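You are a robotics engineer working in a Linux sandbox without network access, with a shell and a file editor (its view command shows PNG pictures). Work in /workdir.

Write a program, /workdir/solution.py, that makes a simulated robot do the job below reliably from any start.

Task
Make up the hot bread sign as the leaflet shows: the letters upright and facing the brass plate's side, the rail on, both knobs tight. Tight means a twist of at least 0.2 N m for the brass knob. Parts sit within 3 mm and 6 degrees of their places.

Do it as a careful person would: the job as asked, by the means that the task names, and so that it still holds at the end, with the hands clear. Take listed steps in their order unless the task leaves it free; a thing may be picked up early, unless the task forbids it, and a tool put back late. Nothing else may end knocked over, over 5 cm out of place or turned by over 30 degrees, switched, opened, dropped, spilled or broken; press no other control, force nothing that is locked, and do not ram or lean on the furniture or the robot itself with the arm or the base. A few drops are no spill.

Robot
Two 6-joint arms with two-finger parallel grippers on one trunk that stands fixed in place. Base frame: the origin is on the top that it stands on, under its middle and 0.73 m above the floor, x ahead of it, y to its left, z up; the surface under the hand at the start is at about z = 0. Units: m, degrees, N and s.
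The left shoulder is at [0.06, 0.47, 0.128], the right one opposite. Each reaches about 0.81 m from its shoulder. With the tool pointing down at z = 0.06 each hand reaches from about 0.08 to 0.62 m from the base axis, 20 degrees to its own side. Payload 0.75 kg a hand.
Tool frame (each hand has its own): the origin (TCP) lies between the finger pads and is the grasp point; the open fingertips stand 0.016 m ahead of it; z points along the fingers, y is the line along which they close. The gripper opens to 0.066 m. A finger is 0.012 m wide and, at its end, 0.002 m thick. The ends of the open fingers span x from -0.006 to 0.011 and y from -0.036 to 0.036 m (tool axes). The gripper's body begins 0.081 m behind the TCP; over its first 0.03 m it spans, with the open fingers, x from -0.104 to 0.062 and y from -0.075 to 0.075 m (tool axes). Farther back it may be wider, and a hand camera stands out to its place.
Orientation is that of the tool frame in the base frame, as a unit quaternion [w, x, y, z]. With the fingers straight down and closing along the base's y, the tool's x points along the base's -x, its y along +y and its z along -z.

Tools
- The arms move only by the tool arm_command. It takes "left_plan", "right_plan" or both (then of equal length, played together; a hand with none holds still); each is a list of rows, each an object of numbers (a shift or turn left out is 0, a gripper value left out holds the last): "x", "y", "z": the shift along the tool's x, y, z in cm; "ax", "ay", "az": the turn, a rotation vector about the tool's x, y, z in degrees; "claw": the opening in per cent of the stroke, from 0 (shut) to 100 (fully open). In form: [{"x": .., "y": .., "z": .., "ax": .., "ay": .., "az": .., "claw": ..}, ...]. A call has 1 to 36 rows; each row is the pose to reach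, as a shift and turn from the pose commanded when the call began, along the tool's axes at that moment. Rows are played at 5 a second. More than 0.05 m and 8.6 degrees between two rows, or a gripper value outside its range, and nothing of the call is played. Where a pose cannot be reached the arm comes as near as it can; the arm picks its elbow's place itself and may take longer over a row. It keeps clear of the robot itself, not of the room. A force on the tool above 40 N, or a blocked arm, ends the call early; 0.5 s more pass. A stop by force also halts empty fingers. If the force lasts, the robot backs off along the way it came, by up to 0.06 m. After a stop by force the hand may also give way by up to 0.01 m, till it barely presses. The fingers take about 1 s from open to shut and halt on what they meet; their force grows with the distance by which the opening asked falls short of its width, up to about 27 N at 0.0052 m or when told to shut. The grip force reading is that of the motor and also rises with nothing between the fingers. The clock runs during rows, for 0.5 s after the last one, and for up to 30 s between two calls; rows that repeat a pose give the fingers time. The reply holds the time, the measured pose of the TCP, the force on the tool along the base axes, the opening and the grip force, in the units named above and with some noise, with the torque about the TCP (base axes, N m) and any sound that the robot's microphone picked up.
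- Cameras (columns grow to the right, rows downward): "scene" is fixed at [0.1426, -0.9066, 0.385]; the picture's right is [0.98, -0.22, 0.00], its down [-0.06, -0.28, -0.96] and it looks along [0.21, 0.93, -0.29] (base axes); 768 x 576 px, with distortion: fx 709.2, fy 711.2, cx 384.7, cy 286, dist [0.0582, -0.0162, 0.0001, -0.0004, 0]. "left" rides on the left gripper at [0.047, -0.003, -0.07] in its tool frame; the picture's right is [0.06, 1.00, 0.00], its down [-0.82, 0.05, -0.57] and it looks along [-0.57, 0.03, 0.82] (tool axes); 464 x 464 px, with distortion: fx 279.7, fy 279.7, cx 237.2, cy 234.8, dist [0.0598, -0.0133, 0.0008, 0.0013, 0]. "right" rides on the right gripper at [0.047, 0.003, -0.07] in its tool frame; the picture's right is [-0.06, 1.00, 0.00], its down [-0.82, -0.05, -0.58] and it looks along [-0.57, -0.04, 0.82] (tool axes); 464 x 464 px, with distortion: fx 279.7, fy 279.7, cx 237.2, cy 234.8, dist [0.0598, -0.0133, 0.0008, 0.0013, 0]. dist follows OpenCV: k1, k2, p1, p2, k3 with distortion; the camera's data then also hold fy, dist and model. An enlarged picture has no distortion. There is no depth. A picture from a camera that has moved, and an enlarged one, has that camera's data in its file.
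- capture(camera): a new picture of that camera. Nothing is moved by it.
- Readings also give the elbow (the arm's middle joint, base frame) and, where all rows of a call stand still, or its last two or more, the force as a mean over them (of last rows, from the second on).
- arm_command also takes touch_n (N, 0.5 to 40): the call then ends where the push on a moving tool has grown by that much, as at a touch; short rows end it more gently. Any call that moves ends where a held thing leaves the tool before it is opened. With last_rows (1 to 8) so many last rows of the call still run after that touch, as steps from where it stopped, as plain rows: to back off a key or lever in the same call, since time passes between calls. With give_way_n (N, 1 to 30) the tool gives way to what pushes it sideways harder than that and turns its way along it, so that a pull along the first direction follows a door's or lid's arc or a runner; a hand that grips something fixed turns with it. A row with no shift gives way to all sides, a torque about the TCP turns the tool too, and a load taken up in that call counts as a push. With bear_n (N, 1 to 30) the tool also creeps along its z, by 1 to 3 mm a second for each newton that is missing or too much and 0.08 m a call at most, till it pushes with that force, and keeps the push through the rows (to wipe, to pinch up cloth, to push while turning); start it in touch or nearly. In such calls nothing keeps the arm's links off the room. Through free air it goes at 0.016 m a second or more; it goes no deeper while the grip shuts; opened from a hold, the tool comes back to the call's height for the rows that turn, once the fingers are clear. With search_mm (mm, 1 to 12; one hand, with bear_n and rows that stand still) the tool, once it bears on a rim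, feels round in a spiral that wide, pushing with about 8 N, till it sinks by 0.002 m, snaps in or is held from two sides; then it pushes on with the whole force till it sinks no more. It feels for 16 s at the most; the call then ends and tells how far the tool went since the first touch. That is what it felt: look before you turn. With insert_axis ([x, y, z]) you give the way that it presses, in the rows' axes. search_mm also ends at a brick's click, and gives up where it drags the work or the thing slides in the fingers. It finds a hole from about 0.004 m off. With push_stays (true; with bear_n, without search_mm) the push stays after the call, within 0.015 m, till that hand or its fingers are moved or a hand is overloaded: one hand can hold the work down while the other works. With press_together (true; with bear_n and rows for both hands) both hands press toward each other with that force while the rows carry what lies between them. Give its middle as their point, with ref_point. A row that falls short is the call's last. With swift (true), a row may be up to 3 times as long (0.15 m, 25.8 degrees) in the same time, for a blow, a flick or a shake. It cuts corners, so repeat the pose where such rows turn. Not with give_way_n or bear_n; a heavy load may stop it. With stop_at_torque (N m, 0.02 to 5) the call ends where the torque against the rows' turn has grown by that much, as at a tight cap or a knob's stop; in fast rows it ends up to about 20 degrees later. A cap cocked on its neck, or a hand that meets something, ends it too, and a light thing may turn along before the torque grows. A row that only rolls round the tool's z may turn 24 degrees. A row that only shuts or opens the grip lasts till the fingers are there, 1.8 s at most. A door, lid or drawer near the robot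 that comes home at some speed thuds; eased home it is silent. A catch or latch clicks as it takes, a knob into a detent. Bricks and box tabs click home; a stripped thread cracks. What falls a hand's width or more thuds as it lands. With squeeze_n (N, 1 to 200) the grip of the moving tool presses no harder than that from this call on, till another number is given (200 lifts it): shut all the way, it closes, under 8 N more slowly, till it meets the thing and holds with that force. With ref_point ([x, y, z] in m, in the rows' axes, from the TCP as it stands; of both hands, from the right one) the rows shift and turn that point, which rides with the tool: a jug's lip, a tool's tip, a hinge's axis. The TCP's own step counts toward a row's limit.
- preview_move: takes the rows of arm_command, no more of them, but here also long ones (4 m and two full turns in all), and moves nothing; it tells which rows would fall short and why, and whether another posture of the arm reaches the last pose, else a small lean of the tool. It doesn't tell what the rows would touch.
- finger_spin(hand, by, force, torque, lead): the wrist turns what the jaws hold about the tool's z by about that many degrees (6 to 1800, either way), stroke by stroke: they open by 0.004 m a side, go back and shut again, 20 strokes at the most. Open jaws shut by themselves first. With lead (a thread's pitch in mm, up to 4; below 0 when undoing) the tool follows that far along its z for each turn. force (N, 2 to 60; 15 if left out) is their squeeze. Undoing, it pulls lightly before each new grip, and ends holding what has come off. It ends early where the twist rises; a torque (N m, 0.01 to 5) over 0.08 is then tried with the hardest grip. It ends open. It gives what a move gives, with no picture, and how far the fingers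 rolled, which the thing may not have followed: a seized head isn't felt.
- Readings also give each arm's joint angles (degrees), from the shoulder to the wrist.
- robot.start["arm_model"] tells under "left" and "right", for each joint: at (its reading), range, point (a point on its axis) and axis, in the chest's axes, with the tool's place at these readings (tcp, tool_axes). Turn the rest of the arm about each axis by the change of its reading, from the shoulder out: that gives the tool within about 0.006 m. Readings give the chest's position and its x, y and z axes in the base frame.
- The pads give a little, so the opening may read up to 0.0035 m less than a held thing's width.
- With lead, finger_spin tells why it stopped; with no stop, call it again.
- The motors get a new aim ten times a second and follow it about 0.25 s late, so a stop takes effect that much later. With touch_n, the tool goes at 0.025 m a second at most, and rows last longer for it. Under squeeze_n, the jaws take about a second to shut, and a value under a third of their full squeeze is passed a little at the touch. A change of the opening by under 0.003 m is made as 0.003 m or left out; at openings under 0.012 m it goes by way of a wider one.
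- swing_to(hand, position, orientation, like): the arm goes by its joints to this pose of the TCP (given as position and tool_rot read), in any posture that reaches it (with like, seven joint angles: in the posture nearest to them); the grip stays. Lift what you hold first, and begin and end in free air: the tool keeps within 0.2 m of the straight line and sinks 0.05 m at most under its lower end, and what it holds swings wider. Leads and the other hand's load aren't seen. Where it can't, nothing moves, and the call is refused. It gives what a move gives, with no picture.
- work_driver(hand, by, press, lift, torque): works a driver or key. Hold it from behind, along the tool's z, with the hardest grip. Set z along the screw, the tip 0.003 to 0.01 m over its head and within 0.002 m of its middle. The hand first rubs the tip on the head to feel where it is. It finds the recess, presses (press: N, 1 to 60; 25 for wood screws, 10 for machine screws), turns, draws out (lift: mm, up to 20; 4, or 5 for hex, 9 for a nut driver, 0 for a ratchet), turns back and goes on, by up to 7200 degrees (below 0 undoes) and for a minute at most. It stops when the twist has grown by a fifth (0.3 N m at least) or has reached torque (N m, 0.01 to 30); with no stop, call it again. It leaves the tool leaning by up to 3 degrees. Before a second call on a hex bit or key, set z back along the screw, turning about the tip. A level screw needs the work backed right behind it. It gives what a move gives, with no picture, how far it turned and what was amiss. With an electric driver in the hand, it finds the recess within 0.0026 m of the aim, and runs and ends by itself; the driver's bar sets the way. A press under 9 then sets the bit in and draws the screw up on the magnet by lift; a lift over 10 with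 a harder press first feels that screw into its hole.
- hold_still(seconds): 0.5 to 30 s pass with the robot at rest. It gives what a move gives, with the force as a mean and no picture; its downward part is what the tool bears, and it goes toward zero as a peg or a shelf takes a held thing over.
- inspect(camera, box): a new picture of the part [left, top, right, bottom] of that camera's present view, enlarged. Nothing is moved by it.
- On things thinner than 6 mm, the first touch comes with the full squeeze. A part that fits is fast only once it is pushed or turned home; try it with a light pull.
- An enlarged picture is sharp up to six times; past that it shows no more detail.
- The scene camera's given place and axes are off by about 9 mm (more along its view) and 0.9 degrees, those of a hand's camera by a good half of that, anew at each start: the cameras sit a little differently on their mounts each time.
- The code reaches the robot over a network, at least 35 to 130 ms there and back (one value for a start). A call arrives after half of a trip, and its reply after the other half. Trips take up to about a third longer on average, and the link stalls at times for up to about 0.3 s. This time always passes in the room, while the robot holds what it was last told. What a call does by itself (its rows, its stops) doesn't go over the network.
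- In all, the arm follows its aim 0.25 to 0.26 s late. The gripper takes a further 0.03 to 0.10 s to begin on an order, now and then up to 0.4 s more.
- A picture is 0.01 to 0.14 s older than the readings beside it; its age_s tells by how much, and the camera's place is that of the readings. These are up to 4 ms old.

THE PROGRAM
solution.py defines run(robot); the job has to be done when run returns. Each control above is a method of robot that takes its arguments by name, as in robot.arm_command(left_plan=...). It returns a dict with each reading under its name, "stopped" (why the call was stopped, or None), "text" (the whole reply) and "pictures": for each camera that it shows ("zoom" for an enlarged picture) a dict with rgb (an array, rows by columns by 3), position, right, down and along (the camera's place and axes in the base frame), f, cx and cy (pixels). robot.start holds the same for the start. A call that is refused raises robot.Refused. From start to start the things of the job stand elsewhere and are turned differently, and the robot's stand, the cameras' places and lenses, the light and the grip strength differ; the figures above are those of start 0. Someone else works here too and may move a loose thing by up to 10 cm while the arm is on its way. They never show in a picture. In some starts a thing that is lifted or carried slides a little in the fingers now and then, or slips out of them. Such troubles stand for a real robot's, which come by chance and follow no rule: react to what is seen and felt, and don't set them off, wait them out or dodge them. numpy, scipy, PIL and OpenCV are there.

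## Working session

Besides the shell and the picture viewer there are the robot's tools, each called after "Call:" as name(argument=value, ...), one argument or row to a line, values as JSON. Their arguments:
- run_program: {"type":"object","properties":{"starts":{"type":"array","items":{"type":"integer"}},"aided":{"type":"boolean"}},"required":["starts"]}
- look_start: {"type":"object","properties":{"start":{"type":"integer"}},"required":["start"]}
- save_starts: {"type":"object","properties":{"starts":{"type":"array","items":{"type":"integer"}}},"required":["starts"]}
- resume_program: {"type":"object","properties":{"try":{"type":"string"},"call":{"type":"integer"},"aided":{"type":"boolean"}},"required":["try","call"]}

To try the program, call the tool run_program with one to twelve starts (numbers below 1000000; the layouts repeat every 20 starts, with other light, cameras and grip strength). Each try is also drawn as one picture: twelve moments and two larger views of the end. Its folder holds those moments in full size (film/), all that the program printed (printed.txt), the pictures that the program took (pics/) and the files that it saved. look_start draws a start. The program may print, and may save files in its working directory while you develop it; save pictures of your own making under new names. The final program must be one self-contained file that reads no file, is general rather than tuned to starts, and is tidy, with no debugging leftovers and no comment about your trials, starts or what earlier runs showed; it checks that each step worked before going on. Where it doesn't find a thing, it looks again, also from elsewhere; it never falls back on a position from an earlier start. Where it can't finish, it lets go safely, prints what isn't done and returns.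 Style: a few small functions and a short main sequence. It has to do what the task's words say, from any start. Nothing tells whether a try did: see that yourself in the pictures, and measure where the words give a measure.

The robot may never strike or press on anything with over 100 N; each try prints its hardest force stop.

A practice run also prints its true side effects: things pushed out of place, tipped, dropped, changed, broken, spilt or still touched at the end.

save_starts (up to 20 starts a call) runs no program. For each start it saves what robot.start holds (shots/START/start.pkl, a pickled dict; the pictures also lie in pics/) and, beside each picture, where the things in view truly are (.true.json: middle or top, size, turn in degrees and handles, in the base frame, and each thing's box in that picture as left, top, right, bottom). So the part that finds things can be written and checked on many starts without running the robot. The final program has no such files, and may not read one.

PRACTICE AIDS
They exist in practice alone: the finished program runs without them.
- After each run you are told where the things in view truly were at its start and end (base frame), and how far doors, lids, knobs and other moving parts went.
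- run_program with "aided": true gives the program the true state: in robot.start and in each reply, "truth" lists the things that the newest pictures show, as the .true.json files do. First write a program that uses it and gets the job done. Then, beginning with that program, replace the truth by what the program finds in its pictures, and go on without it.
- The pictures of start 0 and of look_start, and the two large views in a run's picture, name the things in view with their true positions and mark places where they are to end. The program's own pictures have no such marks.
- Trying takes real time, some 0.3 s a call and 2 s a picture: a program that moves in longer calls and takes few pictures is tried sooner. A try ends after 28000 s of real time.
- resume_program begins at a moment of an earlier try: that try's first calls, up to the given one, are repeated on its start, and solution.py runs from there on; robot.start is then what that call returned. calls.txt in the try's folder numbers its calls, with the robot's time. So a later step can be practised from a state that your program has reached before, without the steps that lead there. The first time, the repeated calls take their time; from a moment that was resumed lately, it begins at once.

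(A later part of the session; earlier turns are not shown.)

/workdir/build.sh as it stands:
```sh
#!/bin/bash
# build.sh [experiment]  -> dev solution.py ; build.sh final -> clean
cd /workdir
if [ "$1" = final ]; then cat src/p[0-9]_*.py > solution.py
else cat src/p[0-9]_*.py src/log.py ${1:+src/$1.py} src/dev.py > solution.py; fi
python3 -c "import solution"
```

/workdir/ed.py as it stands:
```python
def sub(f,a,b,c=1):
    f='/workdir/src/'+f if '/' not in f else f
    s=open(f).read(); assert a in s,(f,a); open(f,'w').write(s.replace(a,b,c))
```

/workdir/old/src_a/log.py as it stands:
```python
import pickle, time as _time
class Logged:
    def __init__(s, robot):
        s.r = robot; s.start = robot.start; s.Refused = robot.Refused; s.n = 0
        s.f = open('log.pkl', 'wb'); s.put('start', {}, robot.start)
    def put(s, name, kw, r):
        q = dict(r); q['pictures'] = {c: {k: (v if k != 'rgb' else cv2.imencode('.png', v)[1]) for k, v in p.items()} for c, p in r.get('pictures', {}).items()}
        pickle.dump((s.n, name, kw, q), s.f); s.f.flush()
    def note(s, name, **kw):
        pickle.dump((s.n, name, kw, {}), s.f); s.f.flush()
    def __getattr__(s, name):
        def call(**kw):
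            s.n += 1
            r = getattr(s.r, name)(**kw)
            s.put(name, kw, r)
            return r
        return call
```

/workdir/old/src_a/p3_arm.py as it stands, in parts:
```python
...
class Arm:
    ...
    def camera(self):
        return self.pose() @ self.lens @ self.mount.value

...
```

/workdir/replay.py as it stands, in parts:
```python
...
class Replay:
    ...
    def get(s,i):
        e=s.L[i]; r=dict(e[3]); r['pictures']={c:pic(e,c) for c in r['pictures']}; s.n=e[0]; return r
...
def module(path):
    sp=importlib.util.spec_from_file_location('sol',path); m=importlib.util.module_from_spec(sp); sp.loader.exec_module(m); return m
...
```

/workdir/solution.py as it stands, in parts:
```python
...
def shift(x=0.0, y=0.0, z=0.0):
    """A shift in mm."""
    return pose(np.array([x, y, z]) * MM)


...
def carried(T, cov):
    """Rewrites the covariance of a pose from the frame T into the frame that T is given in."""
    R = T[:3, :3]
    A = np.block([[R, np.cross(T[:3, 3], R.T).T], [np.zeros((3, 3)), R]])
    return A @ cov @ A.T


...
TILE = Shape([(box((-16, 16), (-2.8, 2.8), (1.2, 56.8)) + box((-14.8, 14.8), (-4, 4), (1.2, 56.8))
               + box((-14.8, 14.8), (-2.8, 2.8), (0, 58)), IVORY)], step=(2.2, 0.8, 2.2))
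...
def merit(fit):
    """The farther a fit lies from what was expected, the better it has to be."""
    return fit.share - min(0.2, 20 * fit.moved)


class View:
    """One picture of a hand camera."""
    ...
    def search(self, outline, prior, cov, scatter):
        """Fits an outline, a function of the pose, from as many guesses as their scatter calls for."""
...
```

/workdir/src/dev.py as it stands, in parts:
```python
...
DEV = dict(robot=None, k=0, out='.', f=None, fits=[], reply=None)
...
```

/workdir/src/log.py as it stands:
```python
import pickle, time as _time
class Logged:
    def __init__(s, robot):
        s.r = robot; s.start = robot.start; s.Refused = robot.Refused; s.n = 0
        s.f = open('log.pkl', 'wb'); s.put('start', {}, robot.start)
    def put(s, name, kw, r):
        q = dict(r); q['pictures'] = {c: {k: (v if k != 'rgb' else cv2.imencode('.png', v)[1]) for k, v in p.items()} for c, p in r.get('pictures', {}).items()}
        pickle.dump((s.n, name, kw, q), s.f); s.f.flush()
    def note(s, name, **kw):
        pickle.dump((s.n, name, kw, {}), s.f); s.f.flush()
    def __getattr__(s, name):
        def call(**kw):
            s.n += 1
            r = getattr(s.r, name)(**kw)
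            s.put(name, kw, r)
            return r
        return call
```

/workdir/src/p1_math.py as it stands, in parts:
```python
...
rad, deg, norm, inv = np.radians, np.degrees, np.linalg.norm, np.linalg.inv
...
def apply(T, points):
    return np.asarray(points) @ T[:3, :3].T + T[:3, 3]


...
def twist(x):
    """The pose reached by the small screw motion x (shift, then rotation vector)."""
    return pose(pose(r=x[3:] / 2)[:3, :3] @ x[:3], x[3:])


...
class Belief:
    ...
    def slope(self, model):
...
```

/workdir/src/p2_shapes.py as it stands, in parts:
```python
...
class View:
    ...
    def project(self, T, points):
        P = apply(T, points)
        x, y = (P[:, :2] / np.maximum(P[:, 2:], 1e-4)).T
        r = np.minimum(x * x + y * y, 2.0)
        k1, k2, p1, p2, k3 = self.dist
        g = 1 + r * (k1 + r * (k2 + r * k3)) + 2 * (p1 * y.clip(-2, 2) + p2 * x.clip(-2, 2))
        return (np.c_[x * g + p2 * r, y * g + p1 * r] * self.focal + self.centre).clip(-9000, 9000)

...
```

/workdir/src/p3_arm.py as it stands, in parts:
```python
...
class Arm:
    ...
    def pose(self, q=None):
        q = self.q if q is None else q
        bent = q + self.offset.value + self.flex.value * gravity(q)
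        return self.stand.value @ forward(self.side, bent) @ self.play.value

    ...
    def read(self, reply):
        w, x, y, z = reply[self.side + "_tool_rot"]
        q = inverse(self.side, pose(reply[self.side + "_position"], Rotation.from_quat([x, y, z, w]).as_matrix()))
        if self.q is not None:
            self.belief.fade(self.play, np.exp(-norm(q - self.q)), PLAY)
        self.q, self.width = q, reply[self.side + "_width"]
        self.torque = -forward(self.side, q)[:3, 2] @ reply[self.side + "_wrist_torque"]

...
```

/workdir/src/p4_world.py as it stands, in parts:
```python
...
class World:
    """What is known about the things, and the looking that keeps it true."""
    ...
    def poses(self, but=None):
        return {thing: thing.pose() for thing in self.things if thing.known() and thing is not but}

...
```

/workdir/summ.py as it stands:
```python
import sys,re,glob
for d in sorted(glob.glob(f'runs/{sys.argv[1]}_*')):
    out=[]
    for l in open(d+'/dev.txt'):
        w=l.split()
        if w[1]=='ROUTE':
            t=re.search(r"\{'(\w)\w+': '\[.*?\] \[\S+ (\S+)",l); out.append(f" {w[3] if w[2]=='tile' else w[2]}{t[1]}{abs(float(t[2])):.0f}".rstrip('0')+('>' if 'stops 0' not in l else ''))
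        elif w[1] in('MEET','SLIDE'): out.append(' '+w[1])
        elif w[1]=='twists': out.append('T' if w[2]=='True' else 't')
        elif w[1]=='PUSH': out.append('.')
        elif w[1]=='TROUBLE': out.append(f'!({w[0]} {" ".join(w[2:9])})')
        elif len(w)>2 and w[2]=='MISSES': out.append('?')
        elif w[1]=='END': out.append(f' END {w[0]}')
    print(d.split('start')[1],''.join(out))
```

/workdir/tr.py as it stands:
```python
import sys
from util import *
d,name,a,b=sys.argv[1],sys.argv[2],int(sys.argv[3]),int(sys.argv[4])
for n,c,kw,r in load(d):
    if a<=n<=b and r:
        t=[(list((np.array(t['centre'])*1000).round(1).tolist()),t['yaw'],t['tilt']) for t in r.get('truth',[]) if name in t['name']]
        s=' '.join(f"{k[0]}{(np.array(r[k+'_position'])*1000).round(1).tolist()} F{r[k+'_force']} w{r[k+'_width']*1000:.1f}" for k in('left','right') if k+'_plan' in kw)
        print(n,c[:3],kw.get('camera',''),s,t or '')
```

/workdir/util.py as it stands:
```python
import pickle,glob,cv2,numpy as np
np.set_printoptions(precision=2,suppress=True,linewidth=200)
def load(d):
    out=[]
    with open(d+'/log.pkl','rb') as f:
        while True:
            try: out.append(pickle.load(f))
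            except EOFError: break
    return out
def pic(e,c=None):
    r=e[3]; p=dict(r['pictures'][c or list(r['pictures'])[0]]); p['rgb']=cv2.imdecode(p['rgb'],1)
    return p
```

```bash
cd /workdir && export OMP_NUM_THREADS=1 OPENBLAS_NUM_THREADS=1 && cat tight.py turns.py slides.py && python3 turns.py 021 | cut -c1-260 | tail -20; python3 summ.py 021 | cut -c1-330
```

```text
from util import *
import glob,sys
for d in sorted(sum((glob.glob(f'runs/{g}*') for g in sys.argv[1:]),[])):
    strokes=[]; cur=None; prev=None
    for n,c,kw,r in load(d):
        if c!='arm_command' or not r: continue
        s='left' if 'left_plan' in kw else 'right'; p=np.array(r[s+'_position'])
        K=[t for t in r['truth'] if 'knob' in t['name'] and np.linalg.norm(t['centre']-p)<.03]
        rows=kw[s+'_plan']
        if K:
            st=(n,r[s+'_joint angles'][-1],K[0]['yaw'],r[s+'_wrist_torque'][2],r[s+'_width'],r[s+'_grasp_force'],K[0]['centre'][2],s,K[0])
            if list(rows[0])==['az'] and rows[0]['az']>0 and prev:
                if cur is None: cur=[prev]; strokes.append(cur)
                cur.append(st)
            else: cur=None
            prev=st
    for S in strokes:
        dy=[(a[2]-b[2]+180)%360-180 for a,b in zip(S,S[1:])]; dq=[abs(b[1]-a[1]) for a,b in zip(S,S[1:])]
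        if sum(dq)<280 or sum(dy)<sum(dq)-12:
            k0=max(0,next((k for k in range(len(dy)) if S[k+1][3]>.17 or dy[k]<dq[k]-3),len(dy))-2)
            print(d.split('start')[1],S[0][7][0],S[0][0],f"F{np.median([x[5] for x in S]):.0f} z{S[-1][6]*1000:.0f}",*[f"{dy[k]:.0f}/{dq[k]:.0f}:{S[k+1][3]*100:.0f}" for k in range(k0,min(len(dy),k0+11))])
print(S[-1][-1])
import sys; sys.path.insert(0,'/workdir')
src=open('tight.py').read().split("    for S in strokes:")[0]
exec(src+'''    for side in('right','left'):
        SS=[S for S in strokes if S[0][7]==side]; A=[x for S in SS for x in S]
        if not A: continue
        tot=np.cumsum([0]+[(a[2]-b[2]+180)%360-180 for a,b in zip(A,A[1:])])
        free=[x[3] for x,t in zip(A,tot) if t<tot[-1]-40 and x not in [S[0] for S in SS]]
        k=np.argmax(tot>tot[-1]-30)
        print(d.split('start')[1],side[0],'yaw0',A[0][2],'tot',tot[-1],f'free {np.mean(free):.3f} {np.std(free):.3f} {max(free)}',*[f"{t:.0f}:{x[3]*100:.0f}" for x,t in list(zip(A,tot))[k:k+9]])
''')
"""in-hand corrections over 2 mm"""
import sys,glob,re
import numpy as np
for d in sorted(sum((glob.glob(f'runs/{g}_*') for g in sys.argv[1:]),[])):
    out=[]
    for l in open(d+'/dev.txt'):
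        m=re.match(r'(\d+) \w sees (tile|knob|rail) .* d\[(.*?)\] \[(.*?)\] -> \[(.*?)\] \[(.*?)\]',l)
        if m:
            v=[np.array(m[k].split(),float) for k in(3,4,5,6)]
            if abs(v[3][0])>120 and np.linalg.norm(v[0])>2 and (m[2]!='rail' or abs(v[0][2])>2): out.append(f"{m[1]}:{m[2][0]}{v[0].round().astype(int).tolist()}{v[1][1]:.0f}°")
        if 'TROUBLE the arm' in l and 'left the' in l: out.append(l.split()[0]+':LEFT')
    print(d[5:],*out)
114 r yaw0 175.0 tot 2180.0 free 0.054 0.038 0.13 2157:8 2157:1 2165:26 2169:33 2169:27 2169:10 2171:16 2171:16 2171:20
116 r yaw0 -34.0 tot 2176.0 free 0.046 0.042 0.16 2156:6 2157:-4 2170:32 2173:44 2176:43 2176:31
116 l yaw0 148.0 tot 2175.0 free 0.050 0.044 0.18 2156:21 2156:-5 2168:33 2172:51 2175:51 2175:40
117 r yaw0 46.0 tot 2178.0 free 0.047 0.068 0.2 2162:11 2162:-5 2170:34 2174:49 2178:53 2178:48
117 l yaw0 73.0 tot 2190.0 free 0.036 0.047 0.15 2176:14 2182:25 2186:37 2190:47
118 r yaw0 -7.0 tot 2174.0 free 0.058 0.044 0.14 2151:8 2151:4 2167:29 2167:25 2169:45 2174:46
118 l yaw0 -22.0 tot 2174.0 free 0.043 0.049 0.15 2162:25 2162:-2 2171:30 2171:23 2171:39 2174:43
119 r yaw0 -36.0 tot 2184.0 free 0.039 0.047 0.14 2157:12 2162:10 2174:24 2174:20 2174:12 2175:10 2174:44 2174:27 2174:1
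119 l yaw0 82.0 tot 606.0 free 0.058 0.039 0.11 584:8 606:6
120 r yaw0 -22.0 tot 2169.0 free 0.057 0.041 0.16 2150:6 2150:1 2169:30 2169:28 2169:17 2169:36
120 l yaw0 -128.0 tot 2178.0 free 0.052 0.046 0.16 2157:8 2171:44 2175:54 2178:48 2178:33
127 r yaw0 -105.0 tot 2173.0 free 0.029 0.045 0.15 2159:14 2165:14 2166:20 2166:15 2166:9 2172:24 2172:4 2172:15 2172:28
110  Pr>??. Pr.. Ãr.. Or>. Ol.. Ql...... Ur>?. Ul?!(265 the tile is no longer where it)???!(343 the tile is nowhere to be seen)!(410 the tile is nowhere to be seen)!(473 the tile is nowhere to be seen)!(542 the tile is nowhere to be seen)!(613 the tile is nowhere to be seen)!(688 the tile is nowhere to be seen)!(756 the tile is 
113  Pr>??. Pl?!(101 the tile is no longer where it)? Pl12?!(129 the tile is no longer where it)? Pl?!(155 the tile is no longer where it)? Pl12?!(180 the tile is no longer where it)? Pl?!(208 the tile is no longer where it)?? Pl22.. Ãr22.. Or12... Ql12... Ur... Er.. Nl>??. Nr?!(449 the tile is no longer where it)???!(519 the ti
114  Pr>??. Pl... Ãr>?. Ãl.. Or22.. Ql12.. Ur.. Er.. Nl>??. Nr.. Tl>??. Tr.. El>??. Er... SLIDE. MEET?. raill.. knobr.. knobrttttttt!(749 the wrist was stopped: stopped in row) knobr!(802 the wrist was stopped: stopped in row) knobr?!(828 the knob is no longer where it) knobr!(869 the wrist was stopped: stopped in row) knobrT kn
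115  Pr>?. Pl.. Ãr>?. Ãl.. Or22.. Ql>. Ql.. Ur12..... Er.. Nl22.. Tl>. Tr.. El22>??. Er.. raill.. knobr!(520 the arm fell short: stopped in row)!(578 the knob is nowhere to be seen)!(634 the knob is nowhere to be seen)!(693 the knob is nowhere to be seen)!(751 the knob is nowhere to be seen)!(809 the knob is nowhere to be seen)!
116  Pr.. Ãr... Or.. Ql............ Ur12.. El.. Nl.. Tl.. Er>. El.... raill.. knobr25>. knobr.. knobrtttttttT knobl?!(667 the knob is no longer where it)??? knobl.. knobltttttttT END 890
117 ? Pr>. Pl......... Ãr>. Ãl... Or22........ Ql... Ur12.. Er.. Nl12.. Tl22.. El>. Er.. raill.. knobr.. knobrtttttttT knobl.. knobltttttttT END 962
118  Pr>. Pl.. Ãr>. Ãl... Or22.... Ql... Ur12..... Er..... Nl22.. Tl>??. Tr.. El>??. Er... raill.. knobr?!(550 the knob is no longer where it)??? knobr.. knobrtttttttT knobl25>. knobl.. knobltttttttT END 977
119  Pr>. Pl!(98 the tile is no longer where it) Pl12... Ãr22........... Or22.. Ql.. Ur.. Er.. Nl22.. Tl>?. Tr...... El>. Er.. raill.. knobr.. knobrttttttt!(804 the wrist was stopped: stopped in row) knobr!(840 the wrist was stopped: stopped in row) knobr?!(870 the knob is no longer where it) knobr!(921 the wrist was stopped: st
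120  Pr>??. Pl?!(94 the tile is no longer where it)?? Pl12... Ãr>. Ãl.. Or22.. Ql.. Ur12.. Er.... Nl22.. Tl>??. Tr.. El>??. Er.. raill.. knobr.. knobrtttttttT knobl.. knobltttttttT END 905
121  Pr>?. Pl....... Ãr>?. Ãl.... Or>?. Ol.. Ql.. Ur12.. Er12.. Nl12.. Tl22.... El>?. Er?!(456 the tile is no longer where it)???!(525 the tile is nowhere to be seen)!(588 the tile is nowhere to be seen)!(655 the tile is nowhere to be seen)!(719 the tile is nowhere to be seen)!(783 the tile is nowhere to be seen)!(846 the tile i
122  Pr.. Ãr.. Or.... Ql.. Ur12.. El... Nl... Tl.. Er>??. El..... raill?!(419 the base is no longer where it)??. raill?!(464 the base is no longer where it)??. raill?!(509 the base is no longer where it)??. raill?!(552 the base is no longer where it)??. raill?!(595 the base is no longer where it)??. raill?!(640 the base is no lo
127  Pr>. Pl.. Ãr>. Ãl... Or>. Ol.. Ql.. Ur12... Er12.. Nl... Tl12.... El12... raill.. knobr.. knobrttttttt!(661 the wrist was stopped: stopped in row) knobr!(697 the wrist was stopped: stopped in row)?????!(740 the arm fell short: None)?!(810 the knob is nowhere to be seen)?!(878 the knob is nowhere to be seen)?!(946 the knob i
```

```bash
cd /workdir && export OMP_NUM_THREADS=1 OPENBLAS_NUM_THREADS=1 && ./build.sh && cp /tmp/ev.pkl /tmp/ev_base.pkl; timeout 570 python3 events.py 'runs/021_*110,runs/021_*113,runs/021_*120,runs/021_*121,runs/021_*115,runs/021_*118' 'TILE.edges[:, TONE] *= 1.7' | grep -i tile; python3 - <<'E'
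import pickle
A=pickle.load(open('/tmp/ev_base.pkl','rb'))[0]; B=pickle.load(open('/tmp/ev.pkl','rb'))[0]
A={(s['d'],s['n'],s['kind']):s for s in A}
for s in B:
    a=A.get((s['d'],s['n'],s['kind']))
    if a and s['kind'] in('tile','tile_') and (a['best']<.62 or s['best']<.62): print(s['d'][-3:],s['n'],s['kind'],a['share'],a['best'],a['ok'],'->',s['share'],s['best'],s['ok'])
E
```

```text
tile      n39 miss6 wide5 cnt98 sh 0.51 0.57 0.79 mm 1.3 2.8 7.5 113:155 113:200
tileH     n25 miss0 wide1 cnt71 sh 0.85 0.91 0.96 mm 0.8 0.9 2.4 118:189 120:339
tileH_    n207 miss0 wide24 cnt72 sh 0.75 0.86 0.97 mm 0.3 1.0 14.1 115:133 115:440
tileS_    n45 miss0 wide0 cnt64 sh 0.84 0.91 0.98 mm 0.6 0.9 1.3 110:193 120:228
tile_     n23 miss1 wide1 cnt98 sh 0.54 0.62 0.85 mm 0.9 2.3 3.2 113:208 113:101
home tile 45 [-0.09 -0.21  0.42] [0.54 0.48 1.17] [1.77 1.26 6.52]
113 101 tile_ 0.52 0.52 True -> 0.58 0.61 True
113 121 tile 0.5 0.53 False -> 0.55 0.56 False
113 129 tile_ 0.51 0.61 True -> 0.57 0.65 True
113 149 tile 0.46 0.52 False -> 0.54 0.59 False
113 155 tile 0.36 0.41 False -> 0.49 0.51 False
113 174 tile 0.48 0.54 False -> 0.56 0.57 True
113 177 tile 0.58 0.58 True -> 0.65 0.65 True
113 180 tile 0.31 0.38 False -> 0.35 0.61 True
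113 200 tile 0.49 0.52 False -> 0.49 0.52 False
113 206 tile 0.53 0.55 True -> 0.32 0.6 False
113 208 tile_ 0.52 0.53 True -> 0.54 0.54 True
113 228 tile 0.51 0.55 False -> 0.52 0.56 True
113 231 tile 0.52 0.54 True -> 0.65 0.65 True
113 238 tile_ 0.62 0.67 True -> 0.47 0.61 False
118 417 tile 0.57 0.57 True -> 0.69 0.69 True
120 94 tile_ 0.55 0.55 True -> 0.61 0.67 True
120 109 tile 0.46 0.46 False -> 0.68 0.68 True
120 111 tile 0.49 0.49 False -> 0.58 0.71 True
```

```bash
cd /workdir && cat mont.py crop.py replay.py util.py | head -120; ls runs/021_start113/f1[0-9][0-9].jpg | tr '\n' ' '; python3 mont.py 3 0.55 runs/021_start113/f{101,155,180}.jpg
```

```text
import sys,cv2,numpy as np
def mont(files,out,cols,scale=1.0,label=True):
    ims=[cv2.imread(f) if isinstance(f,str) else f for f in files]
    h=max(i.shape[0] for i in ims); w=max(i.shape[1] for i in ims)
    rows=(len(ims)+cols-1)//cols
    M=np.zeros((rows*h,cols*w,3),np.uint8)
    for k,i in enumerate(ims):
        r,c=divmod(k,cols); M[r*h:r*h+i.shape[0],c*w:c*w+i.shape[1]]=i
        if label and isinstance(files[k],str): cv2.putText(M,files[k].split('/')[-1][:-4],(c*w+4,r*h+int(14/scale)),0,0.45/scale,(0,255,255),1+(scale<0.7))
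    if scale!=1: M=cv2.resize(M,None,fx=scale,fy=scale,interpolation=cv2.INTER_AREA if scale<1 else cv2.INTER_CUBIC)
    cv2.imwrite(out,M)
if __name__=='__main__':
    mont(sys.argv[3:],'/workdir/pics/m.png',int(sys.argv[1]),float(sys.argv[2]))
import sys,cv2,numpy as np
from mont import mont
# crop.py dir size name:cx,cy (in 0..1)
d=sys.argv[1]; h=int(sys.argv[2]); ims=[]
for a in sys.argv[3:]:
    n,c=a.split(':'); im=cv2.imread(f'{d}/f{int(n):03d}.jpg'); x,y=[int(np.clip(float(v)*928,h,928-h)) for v in c.split(',')]
    i=cv2.resize(im[y-h:y+h,x-h:x+h],(480,480),interpolation=cv2.INTER_CUBIC); cv2.putText(i,n,(4,16),0,.6,(0,255,255),1); ims.append(i)
mont(ims,'pics/m.png',3)
import sys,os,shutil,importlib.util
from util import *
class Done(BaseException): pass
class Replay:
    replay=True
    class Refused(Exception): pass
    def __init__(s,d,last=10**9):
        s.L=[e for e in load(d) if e[3]]; s.i=0; s.n=0; s.start=s.get(0); s.last=last
    def get(s,i):
        e=s.L[i]; r=dict(e[3]); r['pictures']={c:pic(e,c) for c in r['pictures']}; s.n=e[0]; return r
    def note(s,*a,**k): pass
    def __getattr__(s,name):
        def call(**kw):
            if s.i+1>=len(s.L) or s.n>=s.last: raise Done
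            if name in('capture','inspect'):
                s.i+=1
                while s.L[s.i][1]!=name:
                    s.i+=1
                    if s.i>=len(s.L): raise Done
                if s.L[s.i][2]['camera']!=kw['camera']: print('diverged at',s.n); raise Done
            elif s.L[s.i+1][1]==name: s.i+=1
            else: return s.get(max(i for i in range(s.i+1) if 'left_width' in s.L[i][3]))
            return s.get(s.i)
        return call
def module(path):
    sp=importlib.util.spec_from_file_location('sol',path); m=importlib.util.module_from_spec(sp); sp.loader.exec_module(m); return m
def go(m,d,last=10**9,out='/tmp/rp'):
    shutil.rmtree(out,ignore_errors=True); os.makedirs(out); m.DEV.update(out=out,f=None,k=0)
    try: m.run(Replay(d,last))
    except Done: pass
if __name__=='__main__':
    go(module('/workdir/solution.py'),sys.argv[1],int(sys.argv[2]) if len(sys.argv)>2 else 10**9)
import pickle,glob,cv2,numpy as np
np.set_printoptions(precision=2,suppress=True,linewidth=200)
def load(d):
    out=[]
    with open(d+'/log.pkl','rb') as f:
        while True:
            try: out.append(pickle.load(f))
            except EOFError: break
    return out
def pic(e,c=None):
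    r=e[3]; p=dict(r['pictures'][c or list(r['pictures'])[0]]); p['rgb']=cv2.imdecode(p['rgb'],1)
    return p
runs/021_start113/f101.jpg runs/021_start113/f108.jpg runs/021_start113/f111.jpg runs/021_start113/f113.jpg runs/021_start113/f117.jpg runs/021_start113/f121.jpg runs/021_start113/f124.jpg runs/021_start113/f127.jpg runs/021_start113/f129.jpg runs/021_start113/f136.jpg runs/021_start113/f139.jpg runs/021_start113/f141.jpg runs/021_start113/f145.jpg runs/021_start113/f149.jpg runs/021_start113/f152.jpg runs/021_start113/f155.jpg runs/021_start113/f161.jpg runs/021_start113/f164.jpg runs/021_start113/f166.jpg runs/021_start113/f170.jpg runs/021_start113/f174.jpg runs/021_start113/f177.jpg runs/021_start113/f180.jpg runs/021_start113/f187.jpg runs/021_start113/f190.jpg runs/021_start113/f192.jpg runs/021_start113/f196.jpg 
```

View /workdir/pics/m.png

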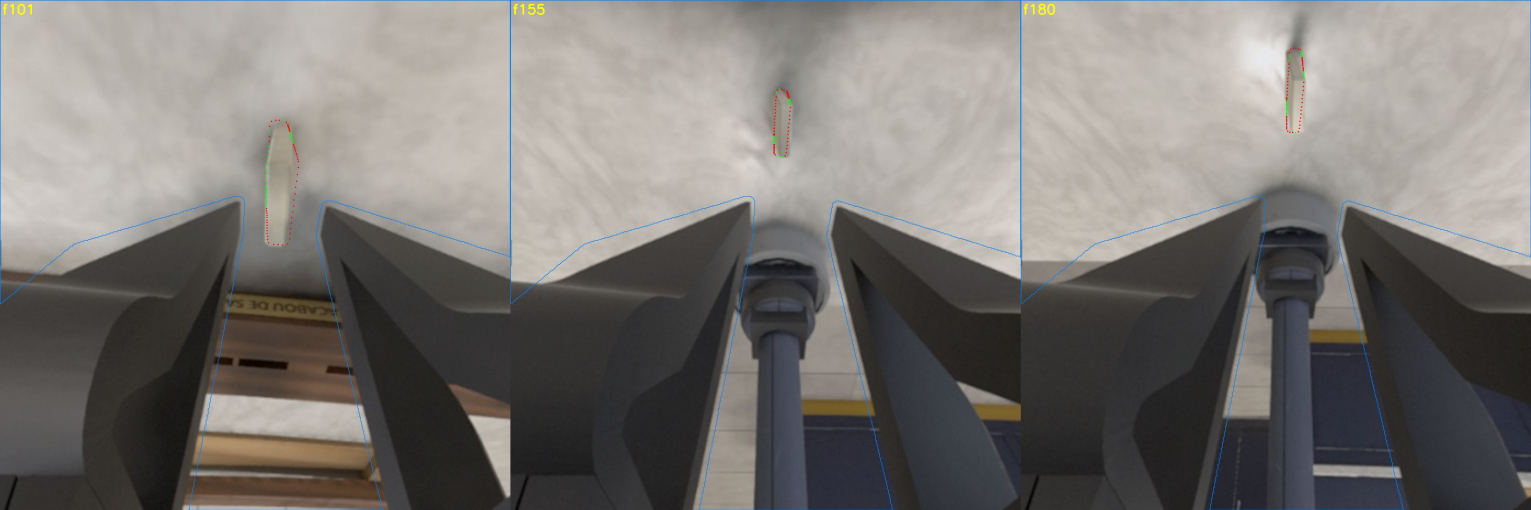

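```bash
cd /workdir && export OMP_NUM_THREADS=1 OPENBLAS_NUM_THREADS=1 && mkdir -p /tmp/cases && cat > /tmp/tw.py <<'E'
_s2 = World.sees
def sees2(self, view, thing):
    if isinstance(thing, Tile) and not isinstance(thing.holder, Base):
        model = lambda: inv(view.camera()) @ thing.pose()
        J = self.belief.slope(model); T = model(); cov = J @ self.belief.cov @ J.T + 1e-12*np.eye(6)
        pickle.dump(dict(n=view.n, d=DEV['out'][-3:], held=thing.holder is not None, T=T, cov=cov, rgb=view.rgb.astype(np.uint8), clear=view.clear, focal=view.focal, centre=view.centre, dist=view.dist,
            others=[(type(o).__name__, inv(thing.pose()) @ P) for o, P in self.poses().items()]), open(f"/tmp/cases/{DEV['out'][-3:]}_{view.n}_{int(thing.holder is not None)}.pkl", 'wb'))
    return _s2(self, view, thing)
World.sees = sees2
E
timeout 575 python3 events.py 'runs/021_*110,runs/021_*113,runs/021_*120,runs/021_*121,runs/021_*115,runs/021_*118,runs/021_*114,runs/021_*122' "$(cat /tmp/tw.py)" | grep -i tile; ls /tmp/cases | grep -c _0.pkl; du -sh /tmp/cases
```

```text
tile      n45 miss9 wide2 cnt98 sh 0.38 0.52 0.7 mm 1.0 4.7 8.1 113:180 113:155
tileH     n34 miss0 wide1 cnt71 sh 0.83 0.87 0.96 mm 0.8 0.9 3.1 115:347 115:176
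tileH_    n279 miss5 wide30 cnt72 sh 0.29 0.77 0.95 mm 0.3 1.1 6.1 115:438 115:440
tileS_    n63 miss0 wide0 cnt64 sh 0.83 0.88 0.98 mm 0.6 1.1 2.1 110:193 120:228
tile_     n29 miss2 wide3 cnt98 sh 0.52 0.6 0.74 mm 0.8 1.7 7.6 113:101 113:208
home tile 63 [-0.08 -0.17  0.48] [0.47 0.43 1.04] [1.23 1.31 6.38]
74
321M	/tmp/cases
```

```bash
cd /workdir && export OMP_NUM_THREADS=1 OPENBLAS_NUM_THREADS=1 && cat > t_tone.py <<'E'
from replay import *
m=module('solution.py')
C=[pickle.load(open(f,'rb')) for f in sorted(glob.glob('/tmp/cases/*_0.pkl'))]
def view(c):
    v=m.View.__new__(m.View); v.rgb=c['rgb'].astype(np.float32); v.clear,v.focal,v.centre,v.dist=c['clear'],c['focal'],c['centre'],c['dist']; return v
def outline(tone):
    def f(T):
        E=m.TILE.edges.copy(); E[:,m.TONE]=tone; eye=m.inv(T)[:3,3]
        a,b=(((eye-E[:,m.POINT])*E[:,k]).sum(1)>0 for k in(m.FACE_A,m.FACE_B)); return E[a!=b]
    return f
def test(tone):
    P=[];A=[];X=[]
    for c in C:
        v=view(c); f=v.search(outline(tone),c['T'],c['cov'],c['cov']); P.append(m.merit(f)); X.append(f.moved*1000)
        T=c['T']@m.shift(0,35*(-1)**c['n'],0); cov=c['cov']+m.carried(T,m.PUSHED)*.3; A.append(m.merit(v.search(outline(tone),T,cov,cov)))
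    return f"{np.round(tone,1)} present {np.percentile(P,[0,5,15,50])} absent {np.percentile(A,[50,85,95,100])} moved {np.percentile(X,[50,90,100])}"
if __name__=='__main__':
    import multiprocessing as mp
    I=np.array(m.IVORY)
    for r in mp.Pool(2).imap(test,[I,1.7*I,2.5*I,(-1,.7,1.6,-.5,-.9,.1),(-2,.7,2.6,-1.5,-.9,1.1),(-1.5,0,2.5,-1.5,-1.5,2),(-1,.7,2,-1,-1.5,.8),(-3,.7,3.6,-2.5,-.9,2.1),(-1,-1,3,-1,-2,2)]): print(r)
E
python3 t_tone.py
```

```text
[-0.3  0.5  0.8  0.3 -0.5 -0.8] present [0.29 0.4  0.48 0.64] absent [0.   0.29 0.43 0.46] moved [1.14 3.38 7.4 ]
[-0.5  0.8  1.4  0.5 -0.8 -1.4] present [0.33 0.48 0.58 0.75] absent [0.05 0.32 0.47 0.55] moved [1.16 2.95 6.33]
[-0.8  1.2  2.   0.8 -1.2 -2. ] present [0.36 0.51 0.61 0.8 ] absent [0.13 0.35 0.49 0.61] moved [1.15 2.86 6.3 ]
[-1.   0.7  1.6 -0.5 -0.9  0.1] present [0.32 0.49 0.63 0.79] absent [0.03 0.35 0.55 0.66] moved [1.14 3.16 6.51]
[-2.   0.7  2.6 -1.5 -0.9  1.1] present [0.35 0.53 0.65 0.85] absent [0.1  0.56 0.62 0.68] moved [1.13 2.98 6.6 ]
[-1.5  0.   2.5 -1.5 -1.5  2. ] present [0.34 0.57 0.69 0.85] absent [0.08 0.59 0.65 0.69] moved [1.05 2.97 6.64]
[-1.   0.7  2.  -1.  -1.5  0.8] present [0.33 0.51 0.67 0.83] absent [0.08 0.52 0.62 0.67] moved [1.17 3.18 6.57]
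[-3.   0.7  3.6 -2.5 -0.9  2.1] present [0.33 0.61 0.71 0.88] absent [0.03 0.61 0.67 0.68] moved [1.12 3.   6.65]
[-1 -1  3 -1 -2  2] present [0.32 0.58 0.69 0.85] absent [0.08 0.59 0.66 0.69] moved [1.05 2.97 6.61]
```

```bash
cd /workdir && export OMP_NUM_THREADS=1 OPENBLAS_NUM_THREADS=1 && python3 - <<'E'
from ed import sub
sub('./t_tone.py',"A.append(m.merit(v.search(outline(tone),T,cov,cov)))","g=v.search(outline(tone),T,cov,cov); A.append(m.merit(g)*(abs(m.apply(m.inv(c['T'])@m.twist(g.x)@T,(0,0,.03))[1])>.014))")
sub('./t_tone.py',"""100])}"
if""","""100])} {[C[k]['d']+':'+str(C[k]['n']) for k in np.argsort(P)[:4]]}"
if""")
sub('./t_tone.py',"(-1,-1,3,-1,-2,2)]","(-1,-1,3,-1,-2,2),(-2,-1,4.2,-2.5,-2,3.3),(-1,-.5,3.5,-2,-2,2),(-3,0,5,-3.5,-1.5,3)]")
E
python3 t_tone.py
```

```text
[-0.3  0.5  0.8  0.3 -0.5 -0.8] present [0.29 0.4  0.48 0.64] absent [0.   0.   0.04 0.12] moved [1.14 3.38 7.4 ] ['113:180', '113:155', '120:443', '114:99']
[-0.5  0.8  1.4  0.5 -0.8 -1.4] present [0.33 0.48 0.58 0.75] absent [0.   0.04 0.12 0.21] moved [1.16 2.95 6.33] ['113:180', '114:101', '113:155', '113:228']
[-0.8  1.2  2.   0.8 -1.2 -2. ] present [0.36 0.51 0.61 0.8 ] absent [0.   0.11 0.17 0.38] moved [1.15 2.86 6.3 ] ['113:180', '113:228', '113:174', '113:155']
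[-1.   0.7  1.6 -0.5 -0.9  0.1] present [0.32 0.49 0.63 0.79] absent [0.   0.01 0.08 0.14] moved [1.14 3.16 6.51] ['113:180', '113:155', '113:121', '113:228']
[-2.   0.7  2.6 -1.5 -0.9  1.1] present [0.35 0.53 0.65 0.85] absent [0.   0.01 0.05 0.15] moved [1.13 2.98 6.6 ] ['113:180', '113:149', '113:155', '113:200']
[-1.5  0.   2.5 -1.5 -1.5  2. ] present [0.34 0.57 0.69 0.85] absent [0.   0.   0.08 0.17] moved [1.05 2.97 6.64] ['113:180', '113:155', '113:200', '113:101']
[-1.   0.7  2.  -1.  -1.5  0.8] present [0.33 0.51 0.67 0.83] absent [0.   0.03 0.11 0.25] moved [1.17 3.18 6.57] ['113:180', '113:155', '113:121', '113:228']
[-3.   0.7  3.6 -2.5 -0.9  2.1] present [0.33 0.61 0.71 0.88] absent [0.   0.02 0.09 0.18] moved [1.12 3.   6.65] ['113:180', '113:155', '113:101', '113:129']
[-1 -1  3 -1 -2  2] present [0.32 0.58 0.69 0.85] absent [0.   0.   0.09 0.35] moved [1.05 2.97 6.61] ['113:180', '113:155', '113:200', '113:101']
[-2.  -1.   4.2 -2.5 -2.   3.3] present [0.34 0.6  0.73 0.88] absent [0.   0.02 0.05 0.16] moved [1.05 3.01 6.68] ['113:180', '113:155', '113:101', '113:129']
[-1.  -0.5  3.5 -2.  -2.   2. ] present [0.35 0.54 0.66 0.87] absent [0.   0.03 0.12 0.34] moved [1.17 2.82 6.64] ['113:180', '113:155', '113:200', '120:443']
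[-3.   0.   5.  -3.5 -1.5  3. ] present [0.37 0.61 0.73 0.89] absent [0.   0.07 0.16 0.39] moved [1.13 2.63 6.66] ['113:180', '113:155', '113:200', '120:443']
```

```bash
cd /workdir && export OMP_NUM_THREADS=1 OPENBLAS_NUM_THREADS=1 && python3 - <<'E'
import re
s=open('t_tone.py').read()
s=re.sub(r"imap\(test,\[.*\]\)","imap(test,[(-2,-1,4.2,.3,-.5,-.8),(-2,-1,3.6,.3,-.5,-.8),(-2,-1,3.2,.3,-.5,-.8),(-2,-1,3.6,0,-.7,-.7),(-2,0,2.6,0,-.7,-.7),(-2,-1,4,-.5,-.7,-.2)])",s)
open('t_tone.py','w').write(s)
E
python3 t_tone.py; timeout 500 python3 events.py 'runs/021_*110,runs/021_*113,runs/021_*120,runs/021_*121,runs/021_*115,runs/021_*118,runs/021_*114,runs/021_*122' "TILE.edges[:, TONE] = (-2,-1,3.8,0,-.7,-.7)" | grep -i tile
```

```text
[-2.  -1.   4.2  0.3 -0.5 -0.8] present [0.37 0.61 0.66 0.82] absent [0.   0.   0.04 0.13] moved [1.04 2.78 6.19] ['113:180', '113:155', '114:101', '113:208']
[-2.  -1.   3.6  0.3 -0.5 -0.8] present [0.29 0.51 0.6  0.81] absent [0.   0.   0.07 0.08] moved [1.06 2.99 6.1 ] ['113:180', '113:155', '120:443', '114:101']
[-2.  -1.   3.2  0.3 -0.5 -0.8] present [0.28 0.48 0.57 0.78] absent [0.   0.   0.07 0.08] moved [1.05 2.95 6.57] ['113:180', '113:155', '113:203', '113:231']
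[-2.  -1.   3.6  0.  -0.7 -0.7] present [0.29 0.56 0.68 0.85] absent [0.   0.   0.08 0.15] moved [1.04 2.98 6.59] ['113:180', '113:155', '113:238', '113:231']
[-2.   0.   2.6  0.  -0.7 -0.7] present [0.29 0.56 0.63 0.79] absent [0.   0.   0.08 0.14] moved [1.07 3.21 6.57] ['113:180', '113:155', '113:231', '113:129']
[-2.  -1.   4.  -0.5 -0.7 -0.2] present [0.33 0.59 0.72 0.87] absent [0.   0.   0.09 0.15] moved [1.05 2.97 6.58] ['113:180', '113:155', '113:129', '113:101']
tile      n45 miss2 wide2 cnt98 sh 0.35 0.71 0.89 mm 1.0 2.4 5.6 113:180 113:155
tileH     n34 miss0 wide1 cnt72 sh 0.74 0.85 0.93 mm 0.8 1.0 3.7 120:339 114:362
tileH_    n279 miss0 wide36 cnt71 sh 0.67 0.86 0.92 mm 0.3 1.1 5.7 115:438 122:340
tileS_    n63 miss0 wide1 cnt64 sh 0.8 0.89 0.98 mm 0.7 1.0 3.5 113:259 110:193
tile_     n29 miss0 wide0 cnt98 sh 0.63 0.67 0.94 mm 0.7 1.0 1.5 113:238 113:101
home tile 63 [-0.07 -0.22  0.5 ] [0.45 0.47 1.07] [1.25 1.5  6.89]
```

```bash
cd /workdir && grep -E "^(99|101|127|129|152|155|177|180) " /tmp/ev113/dev.txt | cut -c1-200; python3 - <<'E'
from t_tone import *
ims=[]
for c in C:
    if (c['d'],c['n']) in(('113',155),('113',180),('113',101)):
        v=view(c); u=v.project(c['T'],np.array([[0,0,.03]]))[0].astype(int); im=c['rgb'][u[1]-65:u[1]+65,u[0]-40:u[0]+40].astype(float)
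        ch=(im@(-2,-1,3)); ch=(ch-ch.min())/np.ptp(ch)*255
        ims+=[((im-100)*2).clip(0,255)[...,::-1],np.dstack([ch]*3)]
cv2.imwrite('pics/m.png',cv2.resize(np.hstack(ims).astype(np.uint8),None,fx=3,fy=3,interpolation=0))
E
```

```text
99 l sees tile 0.89/98 d[-0.3 -3.3 0.1] [-0.1 0. -2.9] -> [149.8 -2. 0. ] [0. -0. -2.9]
101 l sees tile 0.60/98 0.64/98 d[0.6 -0.4 -0.1] [0.3 0. -0.2] -> [150.1 -2.4 0. ] [0. 0. -3.]
127 l sees tile 0.78/98 0.89/98 d[0.1 -0.4 0.1] [0.1 0. -2.3] -> [150.1 -3. -0. ] [0.1 -0. -5.3]
129 l sees tile 0.59/99 0.68/99 d[0.3 0.3 0.3] [-0. 0. -0.2] -> [150.3 -2.8 -0. ] [0.1 -0. -5.5]
152 r sees tile 0.76/98 0.78/98 d[0.9 0.5 -0. ] [0. -0.1 0. ] -> [150.1 -2.7 -0. ] [0.1 -0. -5.4]
155 l MISSES tile 0.44/98 0.53/98 -> [150.1 -2.7 -0. ] [0.1 -0. -5.4]
177 r sees tile 0.67/98 0.68/98 d[1. 0.2 -0.3] [-0. -0.1 -0. ] -> [150. -2.6 -0. ] [0.1 -0. -5.4]
180 l MISSES tile 0.34/98 0.35/98 -> [150. -2.6 -0. ] [0.1 -0. -5.4]
```

View /workdir/pics/m.png

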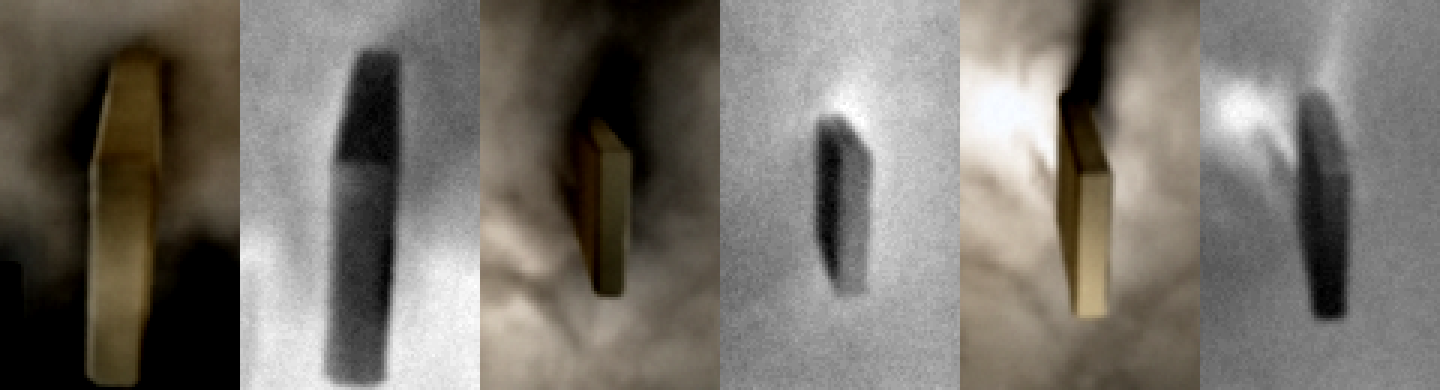

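```bash
cd /workdir && python3 tr.py runs/021_start113 "letter p" 84 102 | cut -c1-150; python3 - <<'E'
from util import *
import collections
for d in sorted(glob.glob('runs/021_*')):
    S=collections.OrderedDict()
    for n,c,kw,r in load(d):
        for t in r.get('truth',[]):
            if 'tile' in t['name'] and t['centre'][2]<.0305 and all(np.linalg.norm(np.subtract(r.get(s+'_position',t['centre']),t['centre']))>.08 for s in('left','right')): S[t['name'][7:9],t['tilt']]=n
    print(d[-3:],list(S))
E
```

```text
84 arm  r[259.2, -346.1, 113.2] F[1.4, 1.8, -10.1] w8.1 [([260.0, -350.0, 94.0], -85.0, 0)]
85 cap right  [([260.0, -350.0, 94.0], -85.0, 0)]
86 arm  r[258.7, -346.5, 191.5] F[2.5, 0.4, -9.4] w8.1 [([259.0, -351.0, 173.0], -85.0, 0)]
87 arm  r[144.7, 3.1, 196.0] F[-3.8, -22.7, -8.7] w8.1 [([150.0, 1.0, 176.0], 0.0, 1)]
88 arm  r[140.9, 3.4, 111.0] F[0.8, 3.2, 6.4] w8.1 [([146.0, 1.0, 91.0], 1.0, 0)]
89 cap right  [([146.0, 1.0, 91.0], 1.0, 0)]
90 arm  r[142.4, 2.4, 64.0] F[-0.2, 3.3, 5.3] w8.1 [([148.0, 0.0, 44.0], 1.0, 0)]
91 cap right  [([148.0, 0.0, 44.0], 1.0, 0)]
92 arm  r[142.6, 3.0, 51.8] F[0.0, 3.5, 6.6] w8.1 [([148.0, 1.0, 32.0], 1.0, 0)]
93 arm  r[142.4, 4.2, 49.3] F[1.3, 2.5, 9.7] w8.1 [([148.0, 2.0, 29.0], 0.0, 0)]
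94 arm  r[142.5, 4.2, 49.4] F[1.0, 3.0, 0.2] w26.2 [([148.0, 0.0, 29.0], 0.0, 4)]
95 arm  r[142.9, 5.3, 88.5] F[-0.5, -0.3, -8.0] w26.2 [([148.0, 0.0, 29.0], 0.0, 4)]
96 arm  r[143.3, 5.3, 192.9] F[-2.3, -15.2, -8.1] w26.2 [([148.0, 0.0, 29.0], 0.0, 4)]
97 arm  r[261.4, -487.0, 298.3] F[10.8, -0.2, 6.3] w26.2 [([148.0, 0.0, 29.0], 0.0, 4)]
98 arm  l[153.4, 1.5, 190.7] F[-2.0, 19.7, -6.1] w25.9 [([148.0, 0.0, 29.0], 0.0, 4)]
99 cap left  [([148.0, 0.0, 29.0], 0.0, 4)]
100 arm  l[154.1, -1.9, 82.2] F[-0.6, -3.9, 6.5] w25.9 [([148.0, 0.0, 29.0], 0.0, 4)]
101 cap left  [([148.0, 0.0, 29.0], 0.0, 4)]
102 arm  l[153.9, -0.6, 82.2] F[-2.5, 11.4, -7.2] w35.9 [([148.0, 0.0, 29.0], 0.0, 4)]
110 [('p ', 0), ('o ', 0)]
113 [('p ', 4), ('n ', 91), ('n ', 90)]
114 [('p ', 0), ('d ', 0), ('n ', 1), ('n ', 0), ('t ', 0), ('e ', 1), ('e ', 0)]
115 [('p ', 0), ('d ', 0), ('q ', 0), ('t ', 0), ('e ', 0)]
116 [('e ', 0)]
117 [('p ', 0), ('d ', 0), ('e ', 0)]
118 [('p ', 1), ('d ', 0), ('t ', 0), ('e ', 0)]
119 [('p ', 0), ('t ', 0), ('e ', 0)]
120 [('p ', 1), ('d ', 1), ('t ', 1), ('e ', 0)]
121 [('p ', 0), ('d ', 0), ('o ', 0), ('e ', 108), ('e ', 90)]
122 [('e ', 0)]
127 [('p ', 1), ('d ', 0), ('o ', 1)]
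```

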